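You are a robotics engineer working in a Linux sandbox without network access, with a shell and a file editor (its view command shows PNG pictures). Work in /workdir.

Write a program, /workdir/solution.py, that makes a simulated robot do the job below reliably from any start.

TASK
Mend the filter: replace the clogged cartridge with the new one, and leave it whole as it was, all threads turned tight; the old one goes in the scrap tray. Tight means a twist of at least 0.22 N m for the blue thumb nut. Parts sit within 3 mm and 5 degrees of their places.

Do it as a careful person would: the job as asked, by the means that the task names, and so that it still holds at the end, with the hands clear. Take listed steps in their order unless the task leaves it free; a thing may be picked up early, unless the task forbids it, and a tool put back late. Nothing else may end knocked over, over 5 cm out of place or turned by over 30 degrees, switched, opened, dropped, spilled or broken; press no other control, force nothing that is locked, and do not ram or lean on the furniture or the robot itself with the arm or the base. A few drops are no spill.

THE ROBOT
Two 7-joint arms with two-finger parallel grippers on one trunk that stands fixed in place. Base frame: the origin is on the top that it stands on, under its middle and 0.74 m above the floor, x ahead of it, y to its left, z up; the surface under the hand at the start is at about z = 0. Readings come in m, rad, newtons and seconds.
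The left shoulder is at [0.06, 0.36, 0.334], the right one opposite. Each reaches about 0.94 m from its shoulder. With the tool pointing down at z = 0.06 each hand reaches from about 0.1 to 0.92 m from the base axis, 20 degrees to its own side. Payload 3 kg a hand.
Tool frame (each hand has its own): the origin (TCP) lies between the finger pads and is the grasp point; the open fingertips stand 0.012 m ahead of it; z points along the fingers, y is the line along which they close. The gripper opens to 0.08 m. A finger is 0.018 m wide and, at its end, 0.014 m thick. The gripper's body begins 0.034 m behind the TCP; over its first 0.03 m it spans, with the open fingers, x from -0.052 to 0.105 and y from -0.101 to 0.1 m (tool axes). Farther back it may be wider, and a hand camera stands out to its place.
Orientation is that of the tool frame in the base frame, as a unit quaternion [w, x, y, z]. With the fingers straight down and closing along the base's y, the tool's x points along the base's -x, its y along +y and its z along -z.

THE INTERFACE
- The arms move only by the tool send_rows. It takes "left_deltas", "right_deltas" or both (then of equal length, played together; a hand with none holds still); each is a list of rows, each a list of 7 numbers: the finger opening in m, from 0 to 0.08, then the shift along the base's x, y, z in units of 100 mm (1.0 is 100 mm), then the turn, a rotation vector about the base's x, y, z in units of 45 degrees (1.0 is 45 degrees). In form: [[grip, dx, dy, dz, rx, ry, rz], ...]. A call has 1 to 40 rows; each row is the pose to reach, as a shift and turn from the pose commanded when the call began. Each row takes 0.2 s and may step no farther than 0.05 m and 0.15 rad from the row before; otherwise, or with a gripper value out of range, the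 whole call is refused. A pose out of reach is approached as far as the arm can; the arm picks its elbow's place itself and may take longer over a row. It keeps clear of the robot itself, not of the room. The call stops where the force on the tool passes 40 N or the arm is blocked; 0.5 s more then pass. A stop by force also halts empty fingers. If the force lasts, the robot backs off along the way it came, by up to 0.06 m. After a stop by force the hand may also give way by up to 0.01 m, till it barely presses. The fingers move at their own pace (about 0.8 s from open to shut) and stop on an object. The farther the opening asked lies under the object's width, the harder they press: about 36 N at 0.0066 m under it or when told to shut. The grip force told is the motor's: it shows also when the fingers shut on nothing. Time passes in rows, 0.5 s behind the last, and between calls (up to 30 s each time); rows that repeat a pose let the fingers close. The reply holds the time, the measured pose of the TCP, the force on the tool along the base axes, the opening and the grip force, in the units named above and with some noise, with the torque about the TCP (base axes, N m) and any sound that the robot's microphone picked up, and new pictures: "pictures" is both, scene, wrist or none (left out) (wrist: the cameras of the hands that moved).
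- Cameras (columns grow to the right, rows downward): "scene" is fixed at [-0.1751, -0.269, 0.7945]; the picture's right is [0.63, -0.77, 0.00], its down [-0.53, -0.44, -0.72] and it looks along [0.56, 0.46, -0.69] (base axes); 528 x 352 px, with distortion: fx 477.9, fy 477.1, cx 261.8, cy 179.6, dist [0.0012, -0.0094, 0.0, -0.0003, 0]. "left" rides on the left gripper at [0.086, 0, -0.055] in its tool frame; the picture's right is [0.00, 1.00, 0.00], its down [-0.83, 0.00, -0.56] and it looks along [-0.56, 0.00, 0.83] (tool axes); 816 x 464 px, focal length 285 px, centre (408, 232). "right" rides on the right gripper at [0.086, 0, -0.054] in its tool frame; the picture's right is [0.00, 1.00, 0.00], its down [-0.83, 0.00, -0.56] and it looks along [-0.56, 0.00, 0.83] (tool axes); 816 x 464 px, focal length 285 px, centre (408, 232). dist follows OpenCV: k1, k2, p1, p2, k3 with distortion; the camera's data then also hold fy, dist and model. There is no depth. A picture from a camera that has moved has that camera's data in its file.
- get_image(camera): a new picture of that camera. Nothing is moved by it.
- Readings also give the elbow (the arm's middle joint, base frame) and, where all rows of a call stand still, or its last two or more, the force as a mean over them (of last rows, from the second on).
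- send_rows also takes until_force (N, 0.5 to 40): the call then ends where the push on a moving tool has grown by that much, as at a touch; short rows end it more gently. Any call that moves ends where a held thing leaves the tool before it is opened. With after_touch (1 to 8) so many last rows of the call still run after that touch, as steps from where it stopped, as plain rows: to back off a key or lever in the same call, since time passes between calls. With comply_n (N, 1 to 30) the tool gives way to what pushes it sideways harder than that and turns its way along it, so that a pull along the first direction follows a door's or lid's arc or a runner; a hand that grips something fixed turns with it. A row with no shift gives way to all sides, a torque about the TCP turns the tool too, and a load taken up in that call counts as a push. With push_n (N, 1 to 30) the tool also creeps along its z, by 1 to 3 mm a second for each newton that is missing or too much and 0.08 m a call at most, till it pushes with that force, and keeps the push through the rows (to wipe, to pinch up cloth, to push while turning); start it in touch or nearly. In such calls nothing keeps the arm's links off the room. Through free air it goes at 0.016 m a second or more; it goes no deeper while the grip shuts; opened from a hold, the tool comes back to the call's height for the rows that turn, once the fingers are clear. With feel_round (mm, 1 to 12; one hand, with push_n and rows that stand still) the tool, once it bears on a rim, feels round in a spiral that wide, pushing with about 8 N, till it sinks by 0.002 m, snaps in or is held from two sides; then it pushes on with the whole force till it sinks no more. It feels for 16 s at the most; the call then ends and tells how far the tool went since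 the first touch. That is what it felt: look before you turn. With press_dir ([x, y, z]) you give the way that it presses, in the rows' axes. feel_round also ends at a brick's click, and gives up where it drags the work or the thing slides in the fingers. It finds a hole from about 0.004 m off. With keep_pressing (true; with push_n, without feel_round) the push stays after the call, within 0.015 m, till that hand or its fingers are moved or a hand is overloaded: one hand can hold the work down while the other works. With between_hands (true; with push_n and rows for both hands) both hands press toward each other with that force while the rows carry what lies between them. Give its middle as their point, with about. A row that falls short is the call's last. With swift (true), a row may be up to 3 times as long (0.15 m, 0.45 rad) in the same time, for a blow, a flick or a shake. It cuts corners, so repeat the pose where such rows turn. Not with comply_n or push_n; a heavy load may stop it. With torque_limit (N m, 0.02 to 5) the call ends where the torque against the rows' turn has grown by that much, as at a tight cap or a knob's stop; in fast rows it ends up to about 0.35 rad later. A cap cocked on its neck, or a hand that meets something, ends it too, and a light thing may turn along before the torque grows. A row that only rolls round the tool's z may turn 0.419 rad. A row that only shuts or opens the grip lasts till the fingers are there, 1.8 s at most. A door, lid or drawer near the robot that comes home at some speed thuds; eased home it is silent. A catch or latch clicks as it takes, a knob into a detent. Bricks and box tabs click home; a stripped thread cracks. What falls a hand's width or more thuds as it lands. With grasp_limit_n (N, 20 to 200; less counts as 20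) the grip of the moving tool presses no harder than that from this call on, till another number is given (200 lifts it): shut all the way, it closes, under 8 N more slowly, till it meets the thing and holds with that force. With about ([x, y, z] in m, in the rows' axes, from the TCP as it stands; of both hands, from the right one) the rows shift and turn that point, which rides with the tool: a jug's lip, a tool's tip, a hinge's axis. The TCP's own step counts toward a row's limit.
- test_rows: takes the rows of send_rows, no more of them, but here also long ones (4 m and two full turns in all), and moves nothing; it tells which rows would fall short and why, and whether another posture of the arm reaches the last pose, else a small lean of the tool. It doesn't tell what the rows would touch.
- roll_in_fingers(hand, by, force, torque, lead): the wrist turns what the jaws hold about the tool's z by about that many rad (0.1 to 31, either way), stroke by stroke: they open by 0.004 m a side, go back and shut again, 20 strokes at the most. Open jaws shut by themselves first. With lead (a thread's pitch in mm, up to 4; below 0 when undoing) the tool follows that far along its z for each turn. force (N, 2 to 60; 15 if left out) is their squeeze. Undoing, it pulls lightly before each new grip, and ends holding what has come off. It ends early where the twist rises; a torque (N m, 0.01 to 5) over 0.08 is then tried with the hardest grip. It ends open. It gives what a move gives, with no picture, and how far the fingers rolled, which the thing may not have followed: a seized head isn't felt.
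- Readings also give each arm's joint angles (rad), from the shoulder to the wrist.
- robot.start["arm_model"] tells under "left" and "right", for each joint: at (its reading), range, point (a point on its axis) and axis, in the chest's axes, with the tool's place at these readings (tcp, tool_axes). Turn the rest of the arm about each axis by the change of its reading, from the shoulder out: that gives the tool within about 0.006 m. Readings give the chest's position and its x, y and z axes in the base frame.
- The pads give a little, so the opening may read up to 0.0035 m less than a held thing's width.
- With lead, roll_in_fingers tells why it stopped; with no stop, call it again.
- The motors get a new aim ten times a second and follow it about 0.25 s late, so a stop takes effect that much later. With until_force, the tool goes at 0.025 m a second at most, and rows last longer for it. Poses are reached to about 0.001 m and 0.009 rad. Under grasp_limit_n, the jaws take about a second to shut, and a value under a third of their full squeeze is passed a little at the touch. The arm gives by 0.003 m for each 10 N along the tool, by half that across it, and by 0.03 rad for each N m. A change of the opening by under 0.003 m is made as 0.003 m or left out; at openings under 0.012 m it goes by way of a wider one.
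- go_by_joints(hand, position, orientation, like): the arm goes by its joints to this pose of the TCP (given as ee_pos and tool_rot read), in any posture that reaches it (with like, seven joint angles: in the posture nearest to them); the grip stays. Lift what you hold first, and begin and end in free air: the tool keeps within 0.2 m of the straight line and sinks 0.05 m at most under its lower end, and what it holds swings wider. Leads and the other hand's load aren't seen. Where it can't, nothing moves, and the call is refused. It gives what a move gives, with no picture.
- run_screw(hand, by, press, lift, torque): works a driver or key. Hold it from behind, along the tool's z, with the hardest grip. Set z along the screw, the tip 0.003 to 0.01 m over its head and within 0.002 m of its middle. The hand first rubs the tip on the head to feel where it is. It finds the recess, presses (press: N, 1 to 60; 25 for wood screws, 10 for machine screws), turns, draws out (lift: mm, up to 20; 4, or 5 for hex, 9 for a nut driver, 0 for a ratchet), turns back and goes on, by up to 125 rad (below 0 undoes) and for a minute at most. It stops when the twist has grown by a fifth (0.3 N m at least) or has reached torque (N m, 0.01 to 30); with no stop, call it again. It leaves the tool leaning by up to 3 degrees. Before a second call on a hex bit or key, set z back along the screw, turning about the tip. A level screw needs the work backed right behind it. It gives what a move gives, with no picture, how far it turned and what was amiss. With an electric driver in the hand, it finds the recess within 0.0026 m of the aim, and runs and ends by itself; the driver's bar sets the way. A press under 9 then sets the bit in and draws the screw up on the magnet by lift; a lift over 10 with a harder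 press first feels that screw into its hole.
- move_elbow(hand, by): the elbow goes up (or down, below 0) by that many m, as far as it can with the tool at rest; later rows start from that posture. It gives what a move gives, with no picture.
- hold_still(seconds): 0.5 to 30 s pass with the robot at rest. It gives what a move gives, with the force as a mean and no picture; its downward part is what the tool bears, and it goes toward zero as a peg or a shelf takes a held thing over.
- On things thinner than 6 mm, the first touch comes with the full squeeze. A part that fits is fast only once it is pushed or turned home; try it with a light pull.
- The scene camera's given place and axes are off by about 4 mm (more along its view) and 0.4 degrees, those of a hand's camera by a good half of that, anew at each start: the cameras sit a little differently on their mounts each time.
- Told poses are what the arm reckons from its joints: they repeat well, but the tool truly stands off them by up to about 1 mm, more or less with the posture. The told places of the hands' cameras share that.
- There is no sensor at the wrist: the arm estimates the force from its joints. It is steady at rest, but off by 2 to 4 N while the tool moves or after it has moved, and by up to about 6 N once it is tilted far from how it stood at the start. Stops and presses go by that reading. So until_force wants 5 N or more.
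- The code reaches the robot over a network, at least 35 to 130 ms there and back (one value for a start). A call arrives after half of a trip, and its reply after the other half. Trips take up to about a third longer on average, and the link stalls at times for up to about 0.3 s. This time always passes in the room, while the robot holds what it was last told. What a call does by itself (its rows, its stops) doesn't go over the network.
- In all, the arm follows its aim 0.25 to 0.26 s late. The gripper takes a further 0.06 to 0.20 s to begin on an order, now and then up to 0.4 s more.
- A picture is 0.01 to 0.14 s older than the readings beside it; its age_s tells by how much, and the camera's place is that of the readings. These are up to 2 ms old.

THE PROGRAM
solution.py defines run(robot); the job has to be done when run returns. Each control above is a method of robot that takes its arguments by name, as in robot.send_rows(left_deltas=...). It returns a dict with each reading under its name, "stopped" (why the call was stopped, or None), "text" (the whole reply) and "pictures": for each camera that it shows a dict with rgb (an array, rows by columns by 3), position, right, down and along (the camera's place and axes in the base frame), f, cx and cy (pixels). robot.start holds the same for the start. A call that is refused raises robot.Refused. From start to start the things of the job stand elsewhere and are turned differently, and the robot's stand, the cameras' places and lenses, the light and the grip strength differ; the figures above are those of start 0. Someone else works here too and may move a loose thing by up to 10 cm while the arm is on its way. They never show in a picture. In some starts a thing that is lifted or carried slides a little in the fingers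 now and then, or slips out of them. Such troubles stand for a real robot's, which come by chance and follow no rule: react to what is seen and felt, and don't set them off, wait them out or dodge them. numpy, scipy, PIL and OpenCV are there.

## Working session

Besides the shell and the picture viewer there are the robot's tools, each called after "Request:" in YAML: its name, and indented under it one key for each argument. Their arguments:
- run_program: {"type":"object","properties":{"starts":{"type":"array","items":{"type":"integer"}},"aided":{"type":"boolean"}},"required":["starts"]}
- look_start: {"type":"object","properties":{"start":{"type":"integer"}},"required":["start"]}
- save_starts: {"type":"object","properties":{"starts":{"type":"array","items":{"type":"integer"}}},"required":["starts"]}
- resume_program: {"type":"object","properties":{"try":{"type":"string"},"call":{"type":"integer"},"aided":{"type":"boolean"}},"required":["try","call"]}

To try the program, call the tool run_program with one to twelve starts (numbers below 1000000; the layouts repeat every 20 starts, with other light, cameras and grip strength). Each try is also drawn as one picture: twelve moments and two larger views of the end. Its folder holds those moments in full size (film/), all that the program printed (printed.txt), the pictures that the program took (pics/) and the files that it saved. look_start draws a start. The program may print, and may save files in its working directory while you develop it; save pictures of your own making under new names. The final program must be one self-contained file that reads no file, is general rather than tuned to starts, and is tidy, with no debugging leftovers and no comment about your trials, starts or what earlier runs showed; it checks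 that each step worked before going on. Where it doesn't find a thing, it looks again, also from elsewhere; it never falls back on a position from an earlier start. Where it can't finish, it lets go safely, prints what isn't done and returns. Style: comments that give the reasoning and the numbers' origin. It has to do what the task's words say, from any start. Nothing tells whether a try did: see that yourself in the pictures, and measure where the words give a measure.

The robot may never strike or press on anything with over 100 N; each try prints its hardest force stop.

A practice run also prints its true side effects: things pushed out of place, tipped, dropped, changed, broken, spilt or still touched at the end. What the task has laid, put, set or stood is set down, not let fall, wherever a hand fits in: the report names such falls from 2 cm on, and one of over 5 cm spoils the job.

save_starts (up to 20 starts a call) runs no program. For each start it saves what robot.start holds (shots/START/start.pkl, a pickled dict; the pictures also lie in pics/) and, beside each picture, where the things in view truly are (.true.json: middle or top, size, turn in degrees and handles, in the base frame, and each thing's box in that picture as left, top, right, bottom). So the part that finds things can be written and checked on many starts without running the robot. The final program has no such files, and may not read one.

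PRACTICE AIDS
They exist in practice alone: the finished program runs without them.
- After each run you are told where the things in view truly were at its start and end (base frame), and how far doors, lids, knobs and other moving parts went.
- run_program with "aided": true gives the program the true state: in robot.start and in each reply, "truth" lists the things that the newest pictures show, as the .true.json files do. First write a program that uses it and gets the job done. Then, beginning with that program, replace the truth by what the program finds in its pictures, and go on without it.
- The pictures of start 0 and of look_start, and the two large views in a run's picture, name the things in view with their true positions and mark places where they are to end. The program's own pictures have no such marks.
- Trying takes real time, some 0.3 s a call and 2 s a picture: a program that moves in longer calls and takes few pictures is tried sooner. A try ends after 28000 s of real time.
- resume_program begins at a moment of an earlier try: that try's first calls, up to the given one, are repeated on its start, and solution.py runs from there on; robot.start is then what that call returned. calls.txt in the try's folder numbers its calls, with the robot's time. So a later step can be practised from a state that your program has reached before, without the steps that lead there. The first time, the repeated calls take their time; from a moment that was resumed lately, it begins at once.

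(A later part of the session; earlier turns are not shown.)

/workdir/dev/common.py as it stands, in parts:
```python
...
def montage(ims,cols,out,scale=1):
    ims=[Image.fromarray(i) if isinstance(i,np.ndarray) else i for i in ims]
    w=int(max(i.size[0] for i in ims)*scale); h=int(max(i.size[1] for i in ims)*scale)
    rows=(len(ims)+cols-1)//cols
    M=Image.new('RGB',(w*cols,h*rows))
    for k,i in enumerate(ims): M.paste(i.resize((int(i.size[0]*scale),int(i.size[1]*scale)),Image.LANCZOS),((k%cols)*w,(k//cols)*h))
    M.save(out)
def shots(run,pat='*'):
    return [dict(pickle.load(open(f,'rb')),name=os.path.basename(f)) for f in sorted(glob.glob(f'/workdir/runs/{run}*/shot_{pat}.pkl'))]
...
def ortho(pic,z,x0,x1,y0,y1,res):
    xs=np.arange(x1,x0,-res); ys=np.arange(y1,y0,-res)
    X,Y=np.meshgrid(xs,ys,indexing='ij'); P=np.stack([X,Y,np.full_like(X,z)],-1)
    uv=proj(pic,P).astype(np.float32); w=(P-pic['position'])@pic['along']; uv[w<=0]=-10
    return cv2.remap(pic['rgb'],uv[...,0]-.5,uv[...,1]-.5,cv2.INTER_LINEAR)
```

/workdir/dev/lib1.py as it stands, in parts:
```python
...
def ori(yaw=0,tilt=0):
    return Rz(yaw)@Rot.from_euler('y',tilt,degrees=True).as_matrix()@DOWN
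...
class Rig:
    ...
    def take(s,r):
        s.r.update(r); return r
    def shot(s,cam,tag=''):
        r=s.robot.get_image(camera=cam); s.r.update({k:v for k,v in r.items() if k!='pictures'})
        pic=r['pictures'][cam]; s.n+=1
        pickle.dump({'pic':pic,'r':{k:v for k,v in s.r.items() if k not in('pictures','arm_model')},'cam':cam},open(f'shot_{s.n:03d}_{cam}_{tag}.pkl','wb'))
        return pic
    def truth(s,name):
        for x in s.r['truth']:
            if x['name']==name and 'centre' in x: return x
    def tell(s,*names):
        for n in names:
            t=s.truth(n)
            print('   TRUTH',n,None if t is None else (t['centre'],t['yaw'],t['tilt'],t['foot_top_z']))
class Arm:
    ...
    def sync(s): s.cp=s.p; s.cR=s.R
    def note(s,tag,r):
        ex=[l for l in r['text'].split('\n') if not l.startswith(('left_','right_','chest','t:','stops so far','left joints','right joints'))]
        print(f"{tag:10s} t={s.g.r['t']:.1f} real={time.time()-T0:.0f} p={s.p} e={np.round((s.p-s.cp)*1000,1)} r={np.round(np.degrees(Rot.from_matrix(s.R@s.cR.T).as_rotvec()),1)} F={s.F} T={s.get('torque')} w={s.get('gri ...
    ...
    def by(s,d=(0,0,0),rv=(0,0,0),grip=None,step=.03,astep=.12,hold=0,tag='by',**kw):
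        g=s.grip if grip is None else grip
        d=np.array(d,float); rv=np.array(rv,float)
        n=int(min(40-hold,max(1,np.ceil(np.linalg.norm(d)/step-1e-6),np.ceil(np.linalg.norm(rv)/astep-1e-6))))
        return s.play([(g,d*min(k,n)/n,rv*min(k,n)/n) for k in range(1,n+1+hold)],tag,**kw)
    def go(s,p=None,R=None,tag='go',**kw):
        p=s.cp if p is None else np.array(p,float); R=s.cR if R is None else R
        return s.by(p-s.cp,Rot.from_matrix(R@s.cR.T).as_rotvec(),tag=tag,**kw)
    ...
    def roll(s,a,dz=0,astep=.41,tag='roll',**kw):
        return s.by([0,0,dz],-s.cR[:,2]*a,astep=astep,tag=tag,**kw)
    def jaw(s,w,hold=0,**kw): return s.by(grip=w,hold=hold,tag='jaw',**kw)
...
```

```bash
cd /workdir; ls runs; head -14 runs/005*/printed.txt | cut -c1-250; grep MEAS runs/005*/printed.txt; grep -i -e sound -e crack -e stop -e heard runs/005*/printed.txt | cut -c1-400
```

```text
002_start0
003_start0
004_start8
005_start2
go         t=1.4 real=1 p=[0.3982 0.0991 0.3193] e=[-0.2 -0.2 -0.7] r=[0.1 0.1 0. ] F=[-1.1 -1.4 -1.1] T=[0.19, -0.3, 0.17] w=0.08 gf=0.1 q4=2.475 q7=0.648
go         t=2.7 real=2 p=[ 0.3607 -0.196   0.3203] e=[-0.3 -0.4  0.3] r=[0. 0. 0.] F=[0.6 2.6 0.4] T=[-0.2, 0.2, 0.15] w=0.08 gf=0.0 q4=2.704 q7=0.429
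go         t=5.1 real=4 p=[0.4395 0.3602 0.32  ] e=[-0.5  0.2  0. ] r=[-0.1  0.1  0. ] F=[ 0.  -1.3 -4.1] T=[0.05, -0.06, -0.19] w=0.08 gf=0.1 q4=2.604 q7=0.161
go         t=7.8 real=6 p=[0.3598 0.6798 0.32  ] e=[-0.2 -0.2  0. ] r=[-0.1  0.  -0.1] F=[ 0.1 -1.7 -2.6] T=[0.21, 0.05, -0.01] w=0.08 gf=0.1 q4=2.423 q7=-0.476
[-0.037, 0.4379, 0.6359]
go         t=9.4 real=7 p=[ 0.3324 -0.0754  0.3005] e=[-0.6  0.6  0.5] r=[-0.1  0.   0. ] F=[ 0.7 -1.3 -1.1] T=[0.05, 0.03, 0.14] w=0.08 gf=0.1 q4=2.599 q7=0.672
go         t=10.8 real=8 p=[ 0.3325 -0.0765  0.1997] e=[-0.5 -0.5 -0.3] r=[ 0.   0.1 -0.2] F=[ 1.3 -1.3  1.2] T=[0.16, 0.25, 0.11] w=0.08 gf=0.0 q4=2.721 q7=0.909
go         t=12.1 real=9 p=[ 0.333  -0.0758  0.1703] e=[0.  0.2 0.3] r=[ 0.1  0.1 -0.1] F=[ 2.1  0.8 -0.7] T=[-0.16, 0.26, 0.28] w=0.05 gf=0.0 q4=2.738 q7=0.935
fine       t=13.3 real=10 p=[ 0.333  -0.0758  0.1704] e=[0.  0.2 0.4] r=[ 0.1  0.1 -0.1] F=[ 2.   0.8 -0.8] T=[-0.17, 0.26, 0.29] w=0.05 gf=0.0 q4=2.738 q7=0.935
fine       t=14.4 real=11 p=[ 0.333  -0.0758  0.1704] e=[0.  0.2 0.4] r=[ 0.1  0.1 -0.1] F=[ 2.   0.8 -0.7] T=[-0.16, 0.26, 0.28] w=0.05 gf=0.0 q4=2.738 q7=0.935
fine       t=15.6 real=11 p=[ 0.3327 -0.076   0.1692] e=[-0.3  0.  -0.8] r=[ 0.1  0.1 -0.1] F=[ 1.8  1.3 -0.4] T=[-0.3, 0.2, 0.34] w=0.05 gf=0.0 q4=2.738 q7=0.935
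jaw        t=17.0 real=15 p=[ 0.3337 -0.0759  0.1693] e=[ 0.7  0.1 -0.7] r=[ 0.1 -0.1  0. ] F=[ 4.1  4.5 -0.8] T=[-0.81, 0.24, 0.2] w=0.0351 gf=38.5 q4=2.737 q7=0.937
MEAS start cmd -13.0 hand -12.97 q7 0.937 nut -102.0 [0.333, -0.076, 0.164] head -103.0 [0.17, 0.3, 0.19, 0.25] 0.227 0.0351
roll       t=22.1 real=32 p=[ 0.3336 -0.0759  0.1693] e=[ 0.6  0.1 -0.7] r=[-0.  -0.1 -0. ] F=[ 4.2  5.2 -0.6] T=[-0.32, 0.25, 0.02] w=0.0351 gf=38.7 q4=2.737 q7=0.853
MEAS start cmd -13.0 hand -12.97 q7 0.937 nut -102.0 [0.333, -0.076, 0.164] head -103.0 [0.17, 0.3, 0.19, 0.25] 0.227 0.0351
MEAS undo cmd -8.0 hand -7.8 q7 0.852 nut -97.0 [0.333, -0.076, 0.164] head -103.0 [0.15, 0.1, 0.16, 0.06] 0.118 0.0351
MEAS undo cmd -3.0 hand -3.09 q7 0.77 nut -92.0 [0.333, -0.076, 0.164] head -103.0 [0.22, 0.23, 0.22, 0.2] 0.218 0.0351
MEAS undo cmd 2.0 hand 1.83 q7 0.688 nut -88.0 [0.333, -0.076, 0.164] head -103.0 [0.26, 0.26, 0.26, 0.25] 0.258 0.0351
MEAS undo cmd 7.0 hand 7.0 q7 0.597 nut -82.0 [0.333, -0.076, 0.164] head -103.0 [0.16, 0.16, 0.16, 0.16] 0.16 0.0351
MEAS undo cmd 47.0 hand 47.03 q7 -0.086 nut -42.0 [0.333, -0.076, 0.164] head -103.0 [0.21, 0.21, 0.21, 0.2] 0.208 0.0351
MEAS do cmd 37.0 hand 37.2 q7 0.082 nut -52.0 [0.333, -0.076, 0.164] head -103.0 [0.01, 0.01, 0.02, 0.02] 0.015 0.0351
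MEAS do cmd 27.0 hand 27.07 q7 0.253 nut -62.0 [0.333, -0.076, 0.164] head -103.0 [-0.01, -0.01, -0.01, -0.01] -0.01 0.0351
MEAS do cmd 17.0 hand 16.8 q7 0.428 nut -73.0 [0.333, -0.076, 0.164] head -103.0 [0.08, 0.08, 0.08, 0.09] 0.082 0.0351
MEAS do cmd 13.0 hand 12.86 q7 0.494 nut -77.0 [0.333, -0.076, 0.164] head -103.0 [0.24, 0.25, 0.24, 0.24] 0.242 0.0351
MEAS do cmd 9.0 hand 9.06 q7 0.56 nut -80.0 [0.333, -0.076, 0.164] head -103.0 [0.16, 0.16, 0.16, 0.17] 0.162 0.0351
MEAS do cmd 5.0 hand 5.04 q7 0.63 nut -84.0 [0.333, -0.076, 0.164] head -103.0 [0.28, 0.28, 0.28, 0.28] 0.28 0.0351
MEAS do cmd 1.0 hand 1.15 q7 0.695 nut -88.0 [0.333, -0.076, 0.164] head -103.0 [0.11, 0.1, 0.1, 0.1] 0.103 0.0351
MEAS do cmd -3.0 hand -2.75 q7 0.763 nut -92.0 [0.333, -0.076, 0.164] head -103.0 [0.04, -0.01, 0.01, 0.04] 0.02 0.0351
MEAS do cmd -7.0 hand -6.65 q7 0.829 nut -96.0 [0.333, -0.076, 0.164] head -103.0 [-0.04, 0.03, 0.03, -0.01] 0.002 0.0351
MEAS do cmd -11.0 hand -11.14 q7 0.902 nut -100.0 [0.333, -0.076, 0.164] head -103.0 [-0.05, 0.01, 0.11, -0.04] 0.008 0.0351
MEAS do cmd -15.0 hand -14.82 q7 0.965 nut -104.0 [0.333, -0.076, 0.164] head -103.0 [0.0, 0.16, 0.17, 0.02] 0.088 0.0351
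MEAS do cmd -19.0 hand -18.89 q7 1.035 nut -108.0 [0.333, -0.076, 0.164] head -103.0 [0.31, 0.22, 0.23, 0.06] 0.205 0.0351
MEAS do cmd -23.0 hand -23.07 q7 1.105 nut -112.0 [0.333, -0.076, 0.164] head -103.0 [0.29, 0.3, 0.28, 0.29] 0.29 0.0351
MEAS do cmd -27.0 hand -26.82 q7 1.169 nut -115.0 [0.333, -0.076, 0.164] head -103.0 [0.21, 0.22, 0.23, 0.13] 0.198 0.0351
MEAS do cmd -31.0 hand -31.1 q7 1.241 nut -117.0 [0.333, -0.076, 0.164] head -103.0 [0.35, 0.23, 0.24, 0.22] 0.26 0.0351
MEAS do cmd -35.0 hand -35.17 q7 1.311 nut -117.0 [0.333, -0.076, 0.164] head -103.0 [0.4, 0.22, 0.18, 0.23] 0.258 0.0349
MEAS do cmd -39.0 hand -39.15 q7 1.381 nut -117.0 [0.333, -0.076, 0.164] head -103.0 [0.15, 0.09, 0.05, 0.04] 0.082 0.0344
MEAS do cmd -43.0 hand -43.07 q7 1.445 nut -117.0 [0.333, -0.076, 0.164] head -103.0 [0.12, 0.02, 0.09, 0.04] 0.067 0.0338
MEAS do cmd -47.0 hand -47.39 q7 1.517 nut -116.0 [0.333, -0.076, 0.164] head -103.0 [-0.08, 0.08, -0.06, 0.11] 0.012 0.0328
MEAS do cmd -51.0 hand -50.93 q7 1.578 nut -119.0 [0.333, -0.076, 0.164] head -103.0 [0.31, 0.09, 0.11, 0.19] 0.175 0.0328
MEAS do cmd -55.0 hand -54.92 q7 1.646 nut -123.0 [0.333, -0.076, 0.164] head -103.0 [0.42, 0.24, 0.19, 0.29] 0.285 0.0328
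MEAS do cmd -59.0 hand -58.57 q7 1.71 nut -126.0 [0.333, -0.076, 0.164] head -103.0 [0.59, 0.4, 0.28, 0.31] 0.395 0.0328
MEAS do cmd -63.0 hand -62.52 q7 1.775 nut -130.0 [0.333, -0.076, 0.164] head -103.0 [0.62, 0.32, 0.59, 0.19] 0.43 0.0328
MEAS do cmd -67.0 hand -66.74 q7 1.845 nut -134.0 [0.333, -0.076, 0.164] head -103.0 [0.42, 0.21, 0.17, 0.29] 0.272 0.0328
MEAS do cmd -71.0 hand -70.62 q7 1.913 nut -137.0 [0.333, -0.076, 0.164] head -103.0 [0.55, 0.48, 0.35, 0.21] 0.397 0.0328
```

```bash
cd /workdir; grep -e '^roll' runs/005*/printed.txt | sed -E 's/.*r=(\[[^]]*\]).*T=(\[[^]]*\]) w=([0-9.]*).*/\1 \2 \3/' ; python3 -c "
import sys; sys.path.insert(0,'dev')
from common import *
S=shots('002')
ims=[ortho(s['pic'],0.172,0.294-.03,0.294+.03,0.206-.03,0.206+.03,0.00012) for s in S[:8]]
montage(ims,4,'dev/a.png')
"
cat > dev/e5.py <<'E'
NUT,DOME,PLATE,OLD,NEW,HEAD='blue thumb nut','filter dome','pressure plate','clogged cartridge','new cartridge','filter head'
def run(robot):
    g=Rig(robot); L=Arm(g,'left'); A=Arm(g,'right')
    c=np.array(g.truth(NUT)['centre']); yaw=g.truth(NUT)['yaw']
    for a in (L,A): a.go([a.p[0],a.p[1],0.32])
    L.go([0.44,0.36,0.32]); L.go([0.36,0.68,0.32])
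    A.go([c[0],c[1],0.30],ori(0))
    A.go([c[0],c[1],0.20],ori(((yaw+15)%30)-15))
    A.go([c[0],c[1],0.170],grip=.05,step=.015,hold=2)
    A.jaw(0.)
    A.roll(np.radians(90))
    for tq in (0.22,0.22,0.3,0.4,0.6,0.9,1.3,2.0):
        r=g.take(robot.roll_in_fingers(hand='right',by=3.0,force=20,lead=1.25,torque=tq)); A.sync(); A.note('RIF %.2f'%tq,r)
        g.take(robot.get_image(camera='scene')); g.tell(NUT,DOME,HEAD)
    A.go(grip=.06)
    A.by([0,0,.04])
    g.shot('right','end')
E
cat dev/lib1.py dev/e5.py > solution.py
```

```text
[-0.  -0.1 -0. ] [-0.32, 0.25, 0.02] 0.0351
[ 0.1 -0.2 -0.1] [-0.13, 0.14, 0.2] 0.0351
[ 0.1 -0.2 -0.3] [-0.1, 0.17, 0.25] 0.0351
[ 0.1 -0.2 -0. ] [-0.04, -0.02, 0.17] 0.0351
[0. 0. 0.] [0.0, 0.11, 0.16] 0.0351
[0.1 0.  0.1] [-0.06, 0.01, 0.03] 0.0351
[0.1 0.  0.1] [-0.22, -0.09, -0.02] 0.0351
[ 0.   0.  -0.2] [0.05, -0.11, 0.12] 0.0351
[0.  0.  0.1] [0.1, 0.06, 0.23] 0.0351
[0.  0.  0.1] [0.17, 0.3, 0.18] 0.0351
[0. 0. 0.] [-0.06, 0.17, 0.3] 0.0351
[0.  0.  0.1] [-0.18, 0.25, 0.12] 0.0351
[0.  0.  0.1] [0.07, 0.18, 0.05] 0.0351
[ 0.1 -0.   0.3] [0.0, 0.13, -0.01] 0.0351
[0.  0.  0.1] [0.39, 0.2, 0.14] 0.0351
[0.  0.  0.3] [-0.07, 0.0, 0.06] 0.0351
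[0.  0.  0.4] [0.13, 0.06, 0.32] 0.0351
[0.  0.  0.3] [0.04, 0.02, 0.43] 0.0351
[0.  0.  0.7] [-0.08, 0.27, 0.49] 0.0351
[0.  0.  0.5] [0.17, 0.16, 0.5] 0.0351
[0.  0.  0.4] [-0.08, 0.35, 0.51] 0.0349
[0.  0.  0.5] [0.26, 0.34, 0.28] 0.0344
[ 0.1 -0.   0.2] [0.17, 0.44, 0.19] 0.0338
[ 0.   0.  -0.2] [-0.03, 0.32, 0.06] 0.0332
[0.  0.  0.7] [0.05, 0.3, 0.46] 0.0328
[-0.1 -0.1  0.7] [-0.25, 0.29, 0.45] 0.0328
[-0.1 -0.1  1.1] [-0.13, 0.25, 0.73] 0.0328
[-0.1 -0.1  1.3] [-0.14, 0.2, 0.62] 0.0328
[-0.1 -0.1  1.1] [-0.16, 0.29, 0.6] 0.0328
[-0.1 -0.1  1.4] [0.05, 0.32, 0.95] 0.0328
```

View /workdir/dev/a.png

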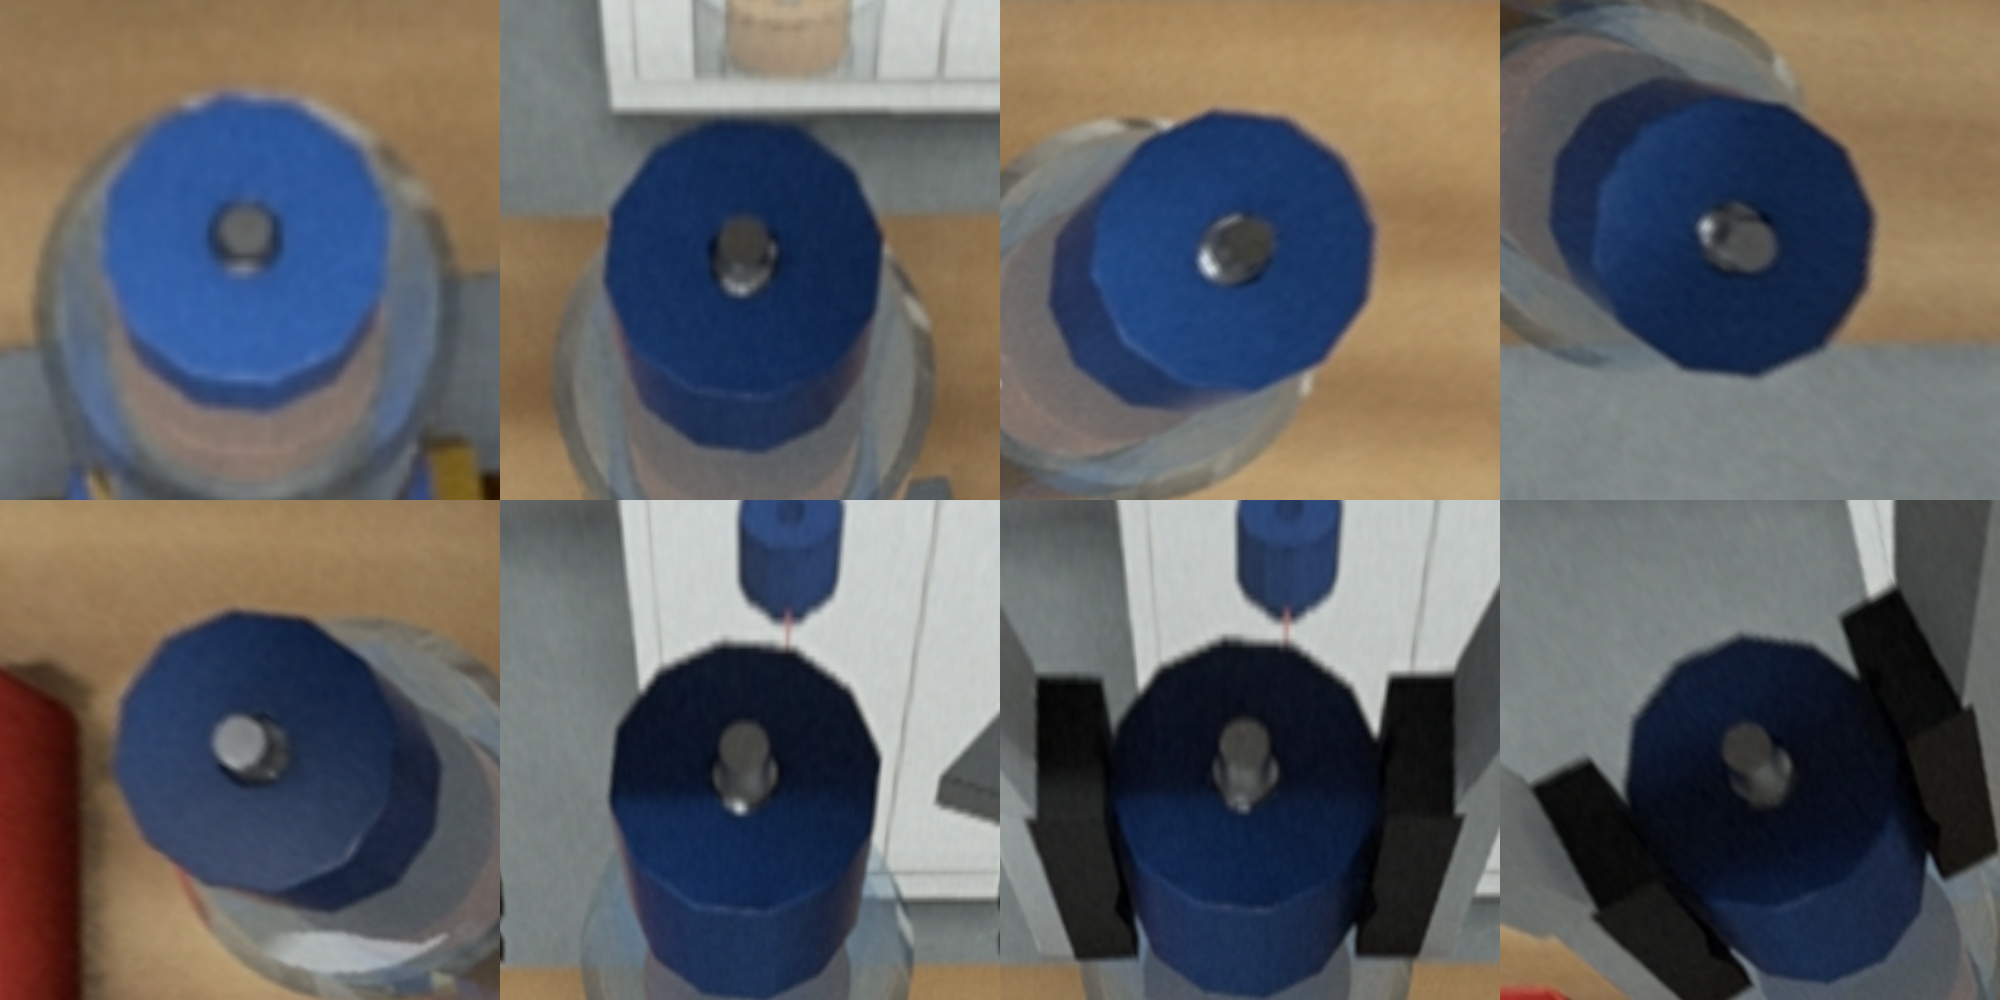

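Request:
run_program:
  starts: [2]
  aided: true

```text
start 2: the program ran to its end; ended at 175 s after 28 calls; force stops 0; side effects: none; picture: runs/006_start2/film.png
truly, at the start (base frame, m): filter head middle [0.333, -0.076, 0.092], turned -103.0 degrees; new cartridge middle [0.354, -0.244, 0.048], turned -145.0 degrees; pressure plate middle [0.333, -0.076, 0.143], turned -103.0 degrees; filter dome middle [0.333, -0.076, 0.108], turned -103.0 degrees; blue thumb nut middle [0.333, -0.076, 0.164], turned -103.0 degrees; clogged cartridge middle [0.333, -0.076, 0.098], turned -103.0 degrees; scrap tray top [0.356, 0.22, 0.013], turned 93.0 degrees; scrap tray middle [0.356, 0.22, 0.024], turned -87.0 degrees; filter board middle [0.367, -0.004, 0.005], turned -87.0 degrees
truly, at the end (base frame, m): filter head middle [0.332, -0.075, 0.092], turned -108.0 degrees; new cartridge middle [0.354, -0.244, 0.048], turned -145.0 degrees; pressure plate middle [0.332, -0.075, 0.143], turned -107.0 degrees; filter dome middle [0.332, -0.075, 0.107], turned -108.0 degrees; blue thumb nut middle [0.332, -0.075, 0.164], turned -139.0 degrees; clogged cartridge middle [0.332, -0.075, 0.098], turned -107.0 degrees; scrap tray top [0.356, 0.221, 0.013], turned 93.0 degrees; filter board middle [0.367, -0.004, 0.005], turned -87.0 degrees; folded orange t-shirt middle [0.351, 0.64, 0.031], turned -89.0 degrees; folded orange t-shirt middle [0.361, 0.644, 0.01], turned -91.0 degrees; scrap tray middle [0.356, 0.221, 0.024], turned -87.0 degrees; peg tin middle [0.606, 0.75, 0.028], turned 90.0 degrees; filter leaflet middle [0.638, -0.308, 0.133], turned -90.0 degrees; teal peg middle [0.607, 0.655, 0.008], turned -96.0 degrees; black peg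 middle [0.607, 0.59, 0.008], turned -82.0 degrees
)
RIF 0.40   t=80.3 real=148 p=[ 0.3339 -0.0741  0.1692] e=[0. 0. 0.] r=[0. 0. 0.] F=[ 1.4 -0.1 -0.6] T=[-0.09, 0.27, 0.07] w=0.051 gf=0.0 q4=2.731 q7=-0.593 fingers rolled: 0.017 strokes: 2 stopped: the twist at the wrist rose to the torque asked for
   TRUTH blue thumb nut ([0.333, -0.076, 0.164], -125.0, 0, [0.156, 0.172])
   TRUTH filter dome ([0.333, -0.076, 0.107], -103.0, 0, [0.059, 0.156])
   TRUTH filter head ([0.333, -0.076, 0.092], -103.0, 0, [0.009, 0.174])
RIF 0.60   t=101.2 real=195 p=[ 0.3333 -0.0747  0.1689] e=[0. 0. 0.] r=[0. 0. 0.] F=[ 2.   0.4 -0.9] T=[-0.06, 0.01, 0.3] w=0.0504 gf=0.0 q4=2.735 q7=0.283 fingers rolled: 3.002 strokes: 3
   TRUTH blue thumb nut ([0.333, -0.076, 0.164], -128.0, 0, [0.156, 0.172])
   TRUTH filter dome ([0.333, -0.076, 0.107], -103.0, 0, [0.059, 0.156])
   TRUTH filter head ([0.333, -0.076, 0.092], -103.0, 0, [0.009, 0.174])
RIF 0.90   t=129.7 real=259 p=[ 0.3338 -0.0753  0.1688] e=[0. 0. 0.] r=[0. 0. 0.] F=[ 0.4 -0.5 -0.4] T=[-0.04, 0.13, 0.07] w=0.0523 gf=0.0 q4=2.728 q7=0.541 fingers rolled: 2.286 strokes: 4 stopped: it turns too hard, or the strokes slip, at about 0.73 N m
   TRUTH blue thumb nut ([0.333, -0.075, 0.164], -133.0, 0, [0.156, 0.172])
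   TRUTH filter dome ([0.333, -0.075, 0.107], -104.0, 0, [0.059, 0.156])
   TRUTH filter head ([0.333, -0.075, 0.092], -104.0, 0, [0.009, 0.174])
RIF 1.30   t=148.0 real=300 p=[ 0.3328 -0.0755  0.1696] e=[0. 0. 0.] r=[0. 0. 0.] F=[1.2 1.2 0.3] T=[-0.05, 0.17, 0.14] w=0.0546 gf=0.0 q4=2.728 q7=1.395 fingers rolled: 3.002 strokes: 3
   TRUTH blue thumb nut ([0.332, -0.075, 0.164], -137.0, 0, [0.156, 0.172])
   TRUTH filter dome ([0.332, -0.075, 0.107], -106.0, 0, [0.059, 0.156])
   TRUTH filter head ([0.332, -0.075, 0.092], -106.0, 0, [0.009, 0.174])
RIF 2.00   t=173.0 real=350 p=[ 0.3319 -0.0754  0.1687] e=[0. 0. 0.] r=[0. 0. 0.] F=[2.8 1.2 1.8] T=[-0.2, 0.31, 0.09] w=0.054 gf=0.0 q4=2.726 q7=1.215 fingers rolled: 3.002 strokes: 3
   TRUTH blue thumb nut ([0.332, -0.075, 0.164], -139.0, 0, [0.156, 0.172])
   TRUTH filter dome ([0.332, -0.075, 0.107], -108.0, 0, [0.059, 0.156])
   TRUTH filter head ([0.332, -0.075, 0.092], -108.0, 0, [0.009, 0.174])
go         t=174.0 real=351 p=[ 0.3319 -0.0754  0.1687] e=[0. 0. 0.] r=[0. 0. 0.] F=[2.8 1.1 1.7] T=[-0.2, 0.32, 0.09] w=0.0601 gf=0.1 q4=2.726 q7=1.215
by         t=175.0 real=352 p=[ 0.3313 -0.0751  0.209 ] e=[-0.6  0.3  0.3] r=[ 0.1 -0.  -0. ] F=[1.  1.6 0.6] T=[-0.03, 0.17, -0.08] w=0.0601 gf=0.0 q4=2.697 q7=1.164
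```

```bash
cd /workdir; ls runs; tail -n +9 runs/006*/printed.txt | cut -c1-420
```

```text
002_start0
003_start0
004_start8
005_start2
006_start2
roll       t=14.9 real=15 p=[ 0.3337 -0.0759  0.1708] e=[0.7 0.1 0.8] r=[-0.3 -0.1  0.3] F=[1.  0.3 0.9] T=[-0.14, 0.12, 0.32] w=0.0351 gf=38.8 q4=2.737 q7=-0.595
RIF 0.22   t=30.7 real=50 p=[ 0.3336 -0.0753  0.1704] e=[0. 0. 0.] r=[0. 0. 0.] F=[0.2 2.2 0.6] T=[-0.28, 0.11, 0.16] w=0.054 gf=0.0 q4=2.735 q7=1.429 fingers rolled: 1.693 strokes: 3 stopped: the twist at the wrist rose to the torque asked for
   TRUTH blue thumb nut ([0.333, -0.076, 0.164], -110.0, 0, [0.156, 0.172])
   TRUTH filter dome ([0.333, -0.076, 0.107], -103.0, 0, [0.059, 0.156])
   TRUTH filter head ([0.333, -0.076, 0.092], -103.0, 0, [0.009, 0.174])
RIF 0.22   t=54.2 real=91 p=[ 0.3339 -0.0752  0.17  ] e=[0. 0. 0.] r=[0. 0. 0.] F=[1.1 0.1 0.5] T=[-0.08, 0.2, 0.03] w=0.051 gf=0.0 q4=2.735 q7=-0.672 fingers rolled: 0.803 strokes: 2 stopped: the twist at the wrist rose to the torque asked for
   TRUTH blue thumb nut ([0.333, -0.076, 0.164], -121.0, 0, [0.156, 0.172])
   TRUTH filter dome ([0.333, -0.076, 0.107], -103.0, 0, [0.059, 0.156])
   TRUTH filter head ([0.333, -0.076, 0.092], -103.0, 0, [0.009, 0.174])
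RIF 0.30   t=67.2 real=119 p=[ 0.3337 -0.0746  0.1695] e=[0. 0. 0.] r=[0. 0. 0.] F=[ 1.9 -0.8 -1. ] T=[-0.15, 0.07, 0.12] w=0.051 gf=0.1 q4=2.733 q7=-0.637 fingers rolled: 0.017 strokes: 2 stopped: the twist at the wrist rose to the torque asked for
   TRUTH blue thumb nut ([0.333, -0.076, 0.164], -123.0, 0, [0.156, 0.172])
   TRUTH filter dome ([0.333, -0.076, 0.107], -103.0, 0, [0.059, 0.156])
   TRUTH filter head ([0.333, -0.076, 0.092], -103.0, 0, [0.009, 0.174])
RIF 0.40   t=80.3 real=148 p=[ 0.3339 -0.0741  0.1692] e=[0. 0. 0.] r=[0. 0. 0.] F=[ 1.4 -0.1 -0.6] T=[-0.09, 0.27, 0.07] w=0.051 gf=0.0 q4=2.731 q7=-0.593 fingers rolled: 0.017 strokes: 2 stopped: the twist at the wrist rose to the torque asked for
   TRUTH blue thumb nut ([0.333, -0.076, 0.164], -125.0, 0, [0.156, 0.172])
   TRUTH filter dome ([0.333, -0.076, 0.107], -103.0, 0, [0.059, 0.156])
   TRUTH filter head ([0.333, -0.076, 0.092], -103.0, 0, [0.009, 0.174])
RIF 0.60   t=101.2 real=195 p=[ 0.3333 -0.0747  0.1689] e=[0. 0. 0.] r=[0. 0. 0.] F=[ 2.   0.4 -0.9] T=[-0.06, 0.01, 0.3] w=0.0504 gf=0.0 q4=2.735 q7=0.283 fingers rolled: 3.002 strokes: 3
   TRUTH blue thumb nut ([0.333, -0.076, 0.164], -128.0, 0, [0.156, 0.172])
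   TRUTH filter dome ([0.333, -0.076, 0.107], -103.0, 0, [0.059, 0.156])
   TRUTH filter head ([0.333, -0.076, 0.092], -103.0, 0, [0.009, 0.174])
RIF 0.90   t=129.7 real=259 p=[ 0.3338 -0.0753  0.1688] e=[0. 0. 0.] r=[0. 0. 0.] F=[ 0.4 -0.5 -0.4] T=[-0.04, 0.13, 0.07] w=0.0523 gf=0.0 q4=2.728 q7=0.541 fingers rolled: 2.286 strokes: 4 stopped: it turns too hard, or the strokes slip, at about 0.73 N m
   TRUTH blue thumb nut ([0.333, -0.075, 0.164], -133.0, 0, [0.156, 0.172])
   TRUTH filter dome ([0.333, -0.075, 0.107], -104.0, 0, [0.059, 0.156])
   TRUTH filter head ([0.333, -0.075, 0.092], -104.0, 0, [0.009, 0.174])
RIF 1.30   t=148.0 real=300 p=[ 0.3328 -0.0755  0.1696] e=[0. 0. 0.] r=[0. 0. 0.] F=[1.2 1.2 0.3] T=[-0.05, 0.17, 0.14] w=0.0546 gf=0.0 q4=2.728 q7=1.395 fingers rolled: 3.002 strokes: 3
   TRUTH blue thumb nut ([0.332, -0.075, 0.164], -137.0, 0, [0.156, 0.172])
   TRUTH filter dome ([0.332, -0.075, 0.107], -106.0, 0, [0.059, 0.156])
   TRUTH filter head ([0.332, -0.075, 0.092], -106.0, 0, [0.009, 0.174])
RIF 2.00   t=173.0 real=350 p=[ 0.3319 -0.0754  0.1687] e=[0. 0. 0.] r=[0. 0. 0.] F=[2.8 1.2 1.8] T=[-0.2, 0.31, 0.09] w=0.054 gf=0.0 q4=2.726 q7=1.215 fingers rolled: 3.002 strokes: 3
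   TRUTH blue thumb nut ([0.332, -0.075, 0.164], -139.0, 0, [0.156, 0.172])
   TRUTH filter dome ([0.332, -0.075, 0.107], -108.0, 0, [0.059, 0.156])
   TRUTH filter head ([0.332, -0.075, 0.092], -108.0, 0, [0.009, 0.174])
go         t=174.0 real=351 p=[ 0.3319 -0.0754  0.1687] e=[0. 0. 0.] r=[0. 0. 0.] F=[2.8 1.1 1.7] T=[-0.2, 0.32, 0.09] w=0.0601 gf=0.1 q4=2.726 q7=1.215
by         t=175.0 real=352 p=[ 0.3313 -0.0751  0.209 ] e=[-0.6  0.3  0.3] r=[ 0.1 -0.  -0. ] F=[1.  1.6 0.6] T=[-0.03, 0.17, -0.08] w=0.0601 gf=0.0 q4=2.697 q7=1.164
```

```bash
cd /workdir && cat > dev/e6.py <<'E'
NUT,DOME,PLATE,OLD,NEW,HEAD='blue thumb nut','filter dome','pressure plate','clogged cartridge','new cartridge','filter head'
def yaw_of(R): return np.degrees(np.arctan2(-R[1,0],-R[0,0]))
def boxdist(p,yaw,o,x0,x1,hy):
    a=np.radians(yaw); d=np.asarray(o)-p
    u=-(d[0]*np.cos(a)+d[1]*np.sin(a)); v=-d[0]*np.sin(a)+d[1]*np.cos(a)
    return np.hypot(max(x0-u,u-x1,0),max(abs(v)-hy,0))
def spot(g,obst,tcpz,r,near):
    B=g.board; a=np.radians(B['yaw']+90); ex=np.array([np.cos(a),np.sin(a)]); ey=np.array([-ex[1],ex[0]])
    best=None
    for u in np.arange(-.135+r+.015,.135-r-.014,.01):
        for v in np.arange(-.31+r+.015,.31-r-.014,.01):
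            p=np.array(B['centre'][:2])+u*ex+v*ey
            rr=np.hypot(p[0]-.06,p[1]+.36)
            if not .34<rr<.68: continue
            for yaw in (-45,-20,0,20,45,70,90):
                m=1
                for o,ro,h in obst:
                    m=min(m,np.hypot(*(p-o))-ro-r, boxdist(p,yaw,o,-.012,.012,.056)-ro+.01)
                    if h>tcpz+.025: m=min(m,boxdist(p,yaw,o,-.06,.11,.105)-ro)
                far=u+max(.06*np.cos(np.radians(yaw)),0)+.105*abs(np.sin(np.radians(yaw)))
                m=min(m,.135+.025+.7*(tcpz+.03)-far)
                sc=min(m,.035)-.03*np.hypot(*(p-near))-.00005*abs(yaw)
                if best is None or sc>best[0]: best=(sc,p,yaw,m)
    print('spot',best); return best[1],best[2]
def run(robot):
    g=Rig(robot); L=Arm(g,'left'); A=Arm(g,'right')
    for a in (L,A): a.go([a.p[0],a.p[1],0.32])
    L.go([0.44,0.36,0.32]); L.go([0.36,0.68,0.32])
    A.go([.40,.05,.33],ori(0)); g.shot('right','survey')
    c=np.array(g.truth(NUT)['centre']); yaw=g.truth(NUT)['yaw']
    g.board=g.truth('filter board'); tray=np.array(g.truth('scrap tray')['centre'][:2]); new=np.array(g.truth(NEW)['centre'][:2])
    h=c[:2]
    obst=[(h,.093,.022),(h,.075,.07),(h,.035,.174),(tray,.085,.039),(new,.021,.087)]
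    pn,yn=spot(g,obst,.023,.018,h); obst.append((pn,.018,.025))
    pp,yp=spot(g,obst,.022,.019,h); obst.append((pp,.019,.022))
    A.go([*h,0.30]); g.shot('right','above')
    A.go([*h,0.21],hold=2); g.shot('right','cal')
    a=A.q[6]-1.75
    A.roll(-np.radians(30)); g.shot('right','cal')
    A.roll((A.q[6]-1.75),hold=2); g.shot('right','cal')
    for k in range(3): A.roll(np.radians(90),hold=2); g.shot('right','cal')
    A.roll(-np.radians(270))
    A.go([*h,0.170],grip=.05,step=.015,hold=2)
    S=np.radians(300)
    for k in range(9):
        A.jaw(0.0); A.roll(S,dz=.00104)
        if k>=7:
            A.by([0,0,.003],tag='pull',hold=1)
            if A.F[2]>-5: break
            A.by([0,0,-.003],tag='back')
        A.jaw(.046); A.roll(-S)
    A.by([0,0,.03],step=.008); g.shot('right','nut_lifted'); g.tell(NUT,HEAD)
    A.roll(np.radians(((yn-yaw_of(A.cR))%360)-360))
    def put(name,p,yaw,z,tag):
        A.go([*p,A.cp[2]],ori(yaw)); g.tell(name)
        A.go([*p,z+.012],hold=1); g.shot('right',tag+'_over'); g.tell(name)
        A.by([0,0,-.018],step=.003,until_force=6,tag='touch'); g.tell(name)
        A.jaw(.08 if name==DOME else .06); g.shot('right',tag+'_down')
        A.by([0,0,.05],grip=None); g.shot('right',tag+'_left'); g.tell(name)
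        A.go([*p,.23],grip=.08); g.shot('right',tag+'_high')
    put(NUT,pn,yn,.023,'nut')
    # dome
    def dome_spot():
        ob=list(obst)
        for p,y in ((pp,yp),):
            a=np.radians(y)
            for u in np.linspace(-.04,.09,5):
                for v in np.linspace(-.085,.085,6):
                    ob.append((p+np.array([-u*np.cos(a)-v*np.sin(a),-u*np.sin(a)+v*np.cos(a)]),.005,0))
        return spot(g,ob,.095,.029,h)
    pd,yd=dome_spot()
    A.go([*h,.23],ori(yd),hold=2); g.shot('right','dome_on')
    A.go([*h,.19],hold=2); g.shot('right','dome_on')
    A.go([*h,.146],step=.015,hold=2); g.shot('right','dome_at')
    A.jaw(0.); g.shot('right','dome_grip')
    for k in range(3): A.by([0,0,.004],step=.002,tag='lift')
    A.go([*h,.275],step=.015); g.shot('right','dome_lifted'); g.tell(DOME,PLATE,HEAD)
    put(DOME,pd,yd,.096,'dome')
    A.go([*h,.23],ori(yp),hold=2); g.shot('right','plate_on')
    A.go([*h,.19],hold=2); g.shot('right','plate_on')
    A.go([*h,.1505],step=.015,hold=2,grip=.06); g.shot('right','plate_at')
    A.jaw(0.); g.shot('right','plate_grip')
    for k in range(2): A.by([0,0,.004],step=.002,tag='lift')
    A.go([*h,.21],step=.015); g.shot('right','plate_lifted'); g.tell(PLATE,OLD,HEAD)
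    put(PLATE,pp,yp,.0225,'plate')
    A.go([*h,.23],ori(0),hold=2); g.shot('right','old_on')
    A.go([*h,.19],hold=2); g.shot('right','old_on')
    A.go([*h,.147],step=.015,hold=2,grip=.065); g.shot('right','old_at')
    A.by([0,0,-.02],step=.002,until_force=6,tag='palm')
    A.by([0,0,.002],hold=1)
    zg=A.p[2]
    A.jaw(0.); g.shot('right','old_grip')
    for k in range(3): A.by([0,0,.004],step=.002,tag='lift')
    A.go([*h,.275],step=.015); g.shot('right','old_lifted'); g.tell(OLD,HEAD)
    put(OLD,tray,0,zg-.046,'old')
    A.go([*h,.23],ori(0),hold=2); g.shot('right','bare')
    A.go([*h,.19],hold=2); g.shot('right','bare')
    A.go([*h,.21],ori(60),hold=2); g.shot('right','bare')
    A.go([*h,.28],ori(0),hold=2); g.shot('right','bare')
    print('STATE',dict(h=list(h),pn=list(pn),yn=yn,pp=list(pp),yp=yp,pd=list(pd),yd=yd,zg=zg))
E
cat dev/lib1.py dev/e6.py > solution.py
```

```text
(no output)
```

Request:
run_program:
  starts: [1]
  aided: true

```text
start 1: the program ran to its end; ended at 181 s after 144 calls; force stops 0; side effects: none; picture: runs/007_start1/film.png
truly, at the start (base frame, m): filter head middle [0.399, 0.076, 0.092], turned -120.0 degrees; new cartridge middle [0.354, -0.197, 0.048], turned -169.0 degrees; pressure plate middle [0.399, 0.076, 0.143], turned -120.0 degrees; filter dome middle [0.399, 0.076, 0.108], turned -120.0 degrees; blue thumb nut middle [0.399, 0.076, 0.164], turned -120.0 degrees; clogged cartridge middle [0.399, 0.076, 0.098], turned -120.0 degrees; scrap tray top [0.357, 0.28, 0.013], turned 92.0 degrees; scrap tray middle [0.357, 0.28, 0.024], turned -88.0 degrees; filter leaflet middle [0.64, -0.159, 0.133], turned -88.0 degrees; filter board middle [0.366, 0.055, 0.005], turned -88.0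 degrees
truly, at the end (base frame, m): filter head middle [0.399, 0.076, 0.092], turned -120.0 degrees; new cartridge middle [0.354, -0.197, 0.048], turned -169.0 degrees; pressure plate middle [0.261, 0.156, 0.015], turned -120.0 degrees; filter dome middle [0.4, -0.1, 0.058], turned -120.0 degrees; blue thumb nut middle [0.277, -0.045, 0.017], turned -83.0 degrees; clogged cartridge middle [0.357, 0.28, 0.052], turned -120.0 degrees; scrap tray top [0.357, 0.28, 0.013], turned 92.0 degrees; filter board middle [0.366, 0.055, 0.005], turned -88.0 degrees; folded orange t-shirt middle [0.351, 0.74, 0.031], turned -89.0 degrees; folded orange t-shirt middle [0.361, 0.744, 0.01], turned -91.0 degrees; scrap tray middle [0.357, 0.28, 0.024], turned -88.0 degrees; filter leaflet middle [0.64, -0.159, 0.133], turned -88.0 degrees; orange t-shirt middle [0.104, 0.784, 0.036], its own corners (two of the hem, then the upper outer ends) [[0.025, 0.78, 0.005], [0.097, 0.788, 0.005], [0.153, 0.686, 0.005], [0.049, 0.861, 0.005]], the middle of its top edge [0.188, 0.761, 0.009], 20% lying open; black peg middle [0.607, 0.69, 0.008], turned -82.0 degrees; teal peg middle [0.607, 0.755, 0.008], turned -96.0 degrees; white wash basket middle [0.101, 0.775, 0.04], turned -90.0 degrees

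   TRUTH filter head ([0.399, 0.076, 0.092], -120.0, 0, [0.009, 0.174])
go         t=163.9 real=238 p=[0.3561 0.2799 0.2749] e=[-0.9 -0.1 -0.1] r=[-0.1  0.1  0. ] F=[ 1.1 -1.2 -0.9] T=[0.22, 0.16, -0.02] w=0.0402 gf=31.3 q4=1.445 q7=1.278
   TRUTH clogged cartridge ([0.356, 0.28, 0.232], -120.0, 0, [0.193, 0.271])
go         t=165.8 real=240 p=[0.3565 0.28   0.107 ] e=[-0.5  0.  -0.5] r=[-0.   0.1  0. ] F=[-0.8  0.2 -0.6] T=[-0.05, -0.1, -0.03] w=0.0402 gf=31.9 q4=1.539 q7=1.325
   TRUTH clogged cartridge ([0.356, 0.28, 0.064], -120.0, 0, [0.025, 0.103])
touch      t=167.7 real=243 p=[0.3569 0.2799 0.0955] e=[-0.1 -0.1  6. ] r=[-0.   0.1  0. ] F=[ 1.4 -1.2  1.5] T=[0.1, 0.1, -0.06] w=0.0402 gf=31.8 q4=1.534 q7=1.325 stopped in row 6 (right hand): the force on the tool changed by as much as was asked; the commanded pose now lies on the row's line, as far along as the tool got
   TRUTH clogged cartridge ([0.357, 0.28, 0.052], -120.0, 0, [0.013, 0.091])
jaw        t=168.9 real=244 p=[0.3569 0.2798 0.0954] e=[ 0.  -0.1 -0.1] r=[0. 0. 0.] F=[ 1.3 -1.   1. ] T=[0.1, 0.1, -0.06] w=0.0602 gf=0.0 q4=1.534 q7=1.325
by         t=169.9 real=245 p=[0.357  0.2795 0.1453] e=[ 0.1 -0.4 -0.2] r=[0. 0. 0.] F=[0.6 0.2 0.3] T=[0.06, 0.1, -0.11] w=0.0602 gf=0.2 q4=1.541 q7=1.309
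   TRUTH clogged cartridge ([0.357, 0.28, 0.052], -120.0, 0, [0.013, 0.091])
go         t=171.1 real=247 p=[0.3568 0.2788 0.2291] e=[-0.2 -1.2 -0.9] r=[0. 0. 0.] F=[ 0.9  0.8 -0.5] T=[-0.12, 0.03, 0.01] w=0.08 gf=0.1 q4=1.501 q7=1.279
go         t=173.5 real=248 p=[0.3986 0.0757 0.2296] e=[-0.4 -0.3 -0.4] r=[-0.1 -0.3  0.1] F=[-0.2 -0.8 -0.4] T=[0.22, 0.14, -0.1] w=0.08 gf=0.0 q4=2.176 q7=0.97
go         t=174.9 real=249 p=[0.3989 0.0754 0.1896] e=[-0.1 -0.6 -0.4] r=[-0.1 -0.3  0.1] F=[ 0.9 -0.5  1. ] T=[0.02, 0.1, -0.02] w=0.08 gf=0.0 q4=2.201 q7=1.0
go         t=177.7 real=251 p=[0.3984 0.0755 0.2095] e=[-0.6 -0.5 -0.5] r=[-0.  -0.4  0. ] F=[-0.1 -1.1  0.2] T=[0.14, -0.17, -0.13] w=0.08 gf=0.0 q4=2.194 q7=-0.038
go         t=180.5 real=253 p=[0.3986 0.0759 0.2799] e=[-0.4 -0.1 -0.1] r=[-0.3  0.  -0.2] F=[ 2.2 -0.5 -2.1] T=[0.01, 0.18, -0.05] w=0.08 gf=0.0 q4=2.121 q7=0.948
STATE {'h': [np.float64(0.399), np.float64(0.076)], 'pn': [np.float64(0.27744129509438575), np.float64(-0.04515166391748218)], 'yn': 45, 'pp': [np.float64(0.26143197881401115), np.float64(0.15541179684303372)], 'yp': -20, 'pd': [np.float64(0.40042665546914386), np.float64(-0.09989288361060628)], 'yd': 0, 'zg': np.float64(0.1415)}
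```

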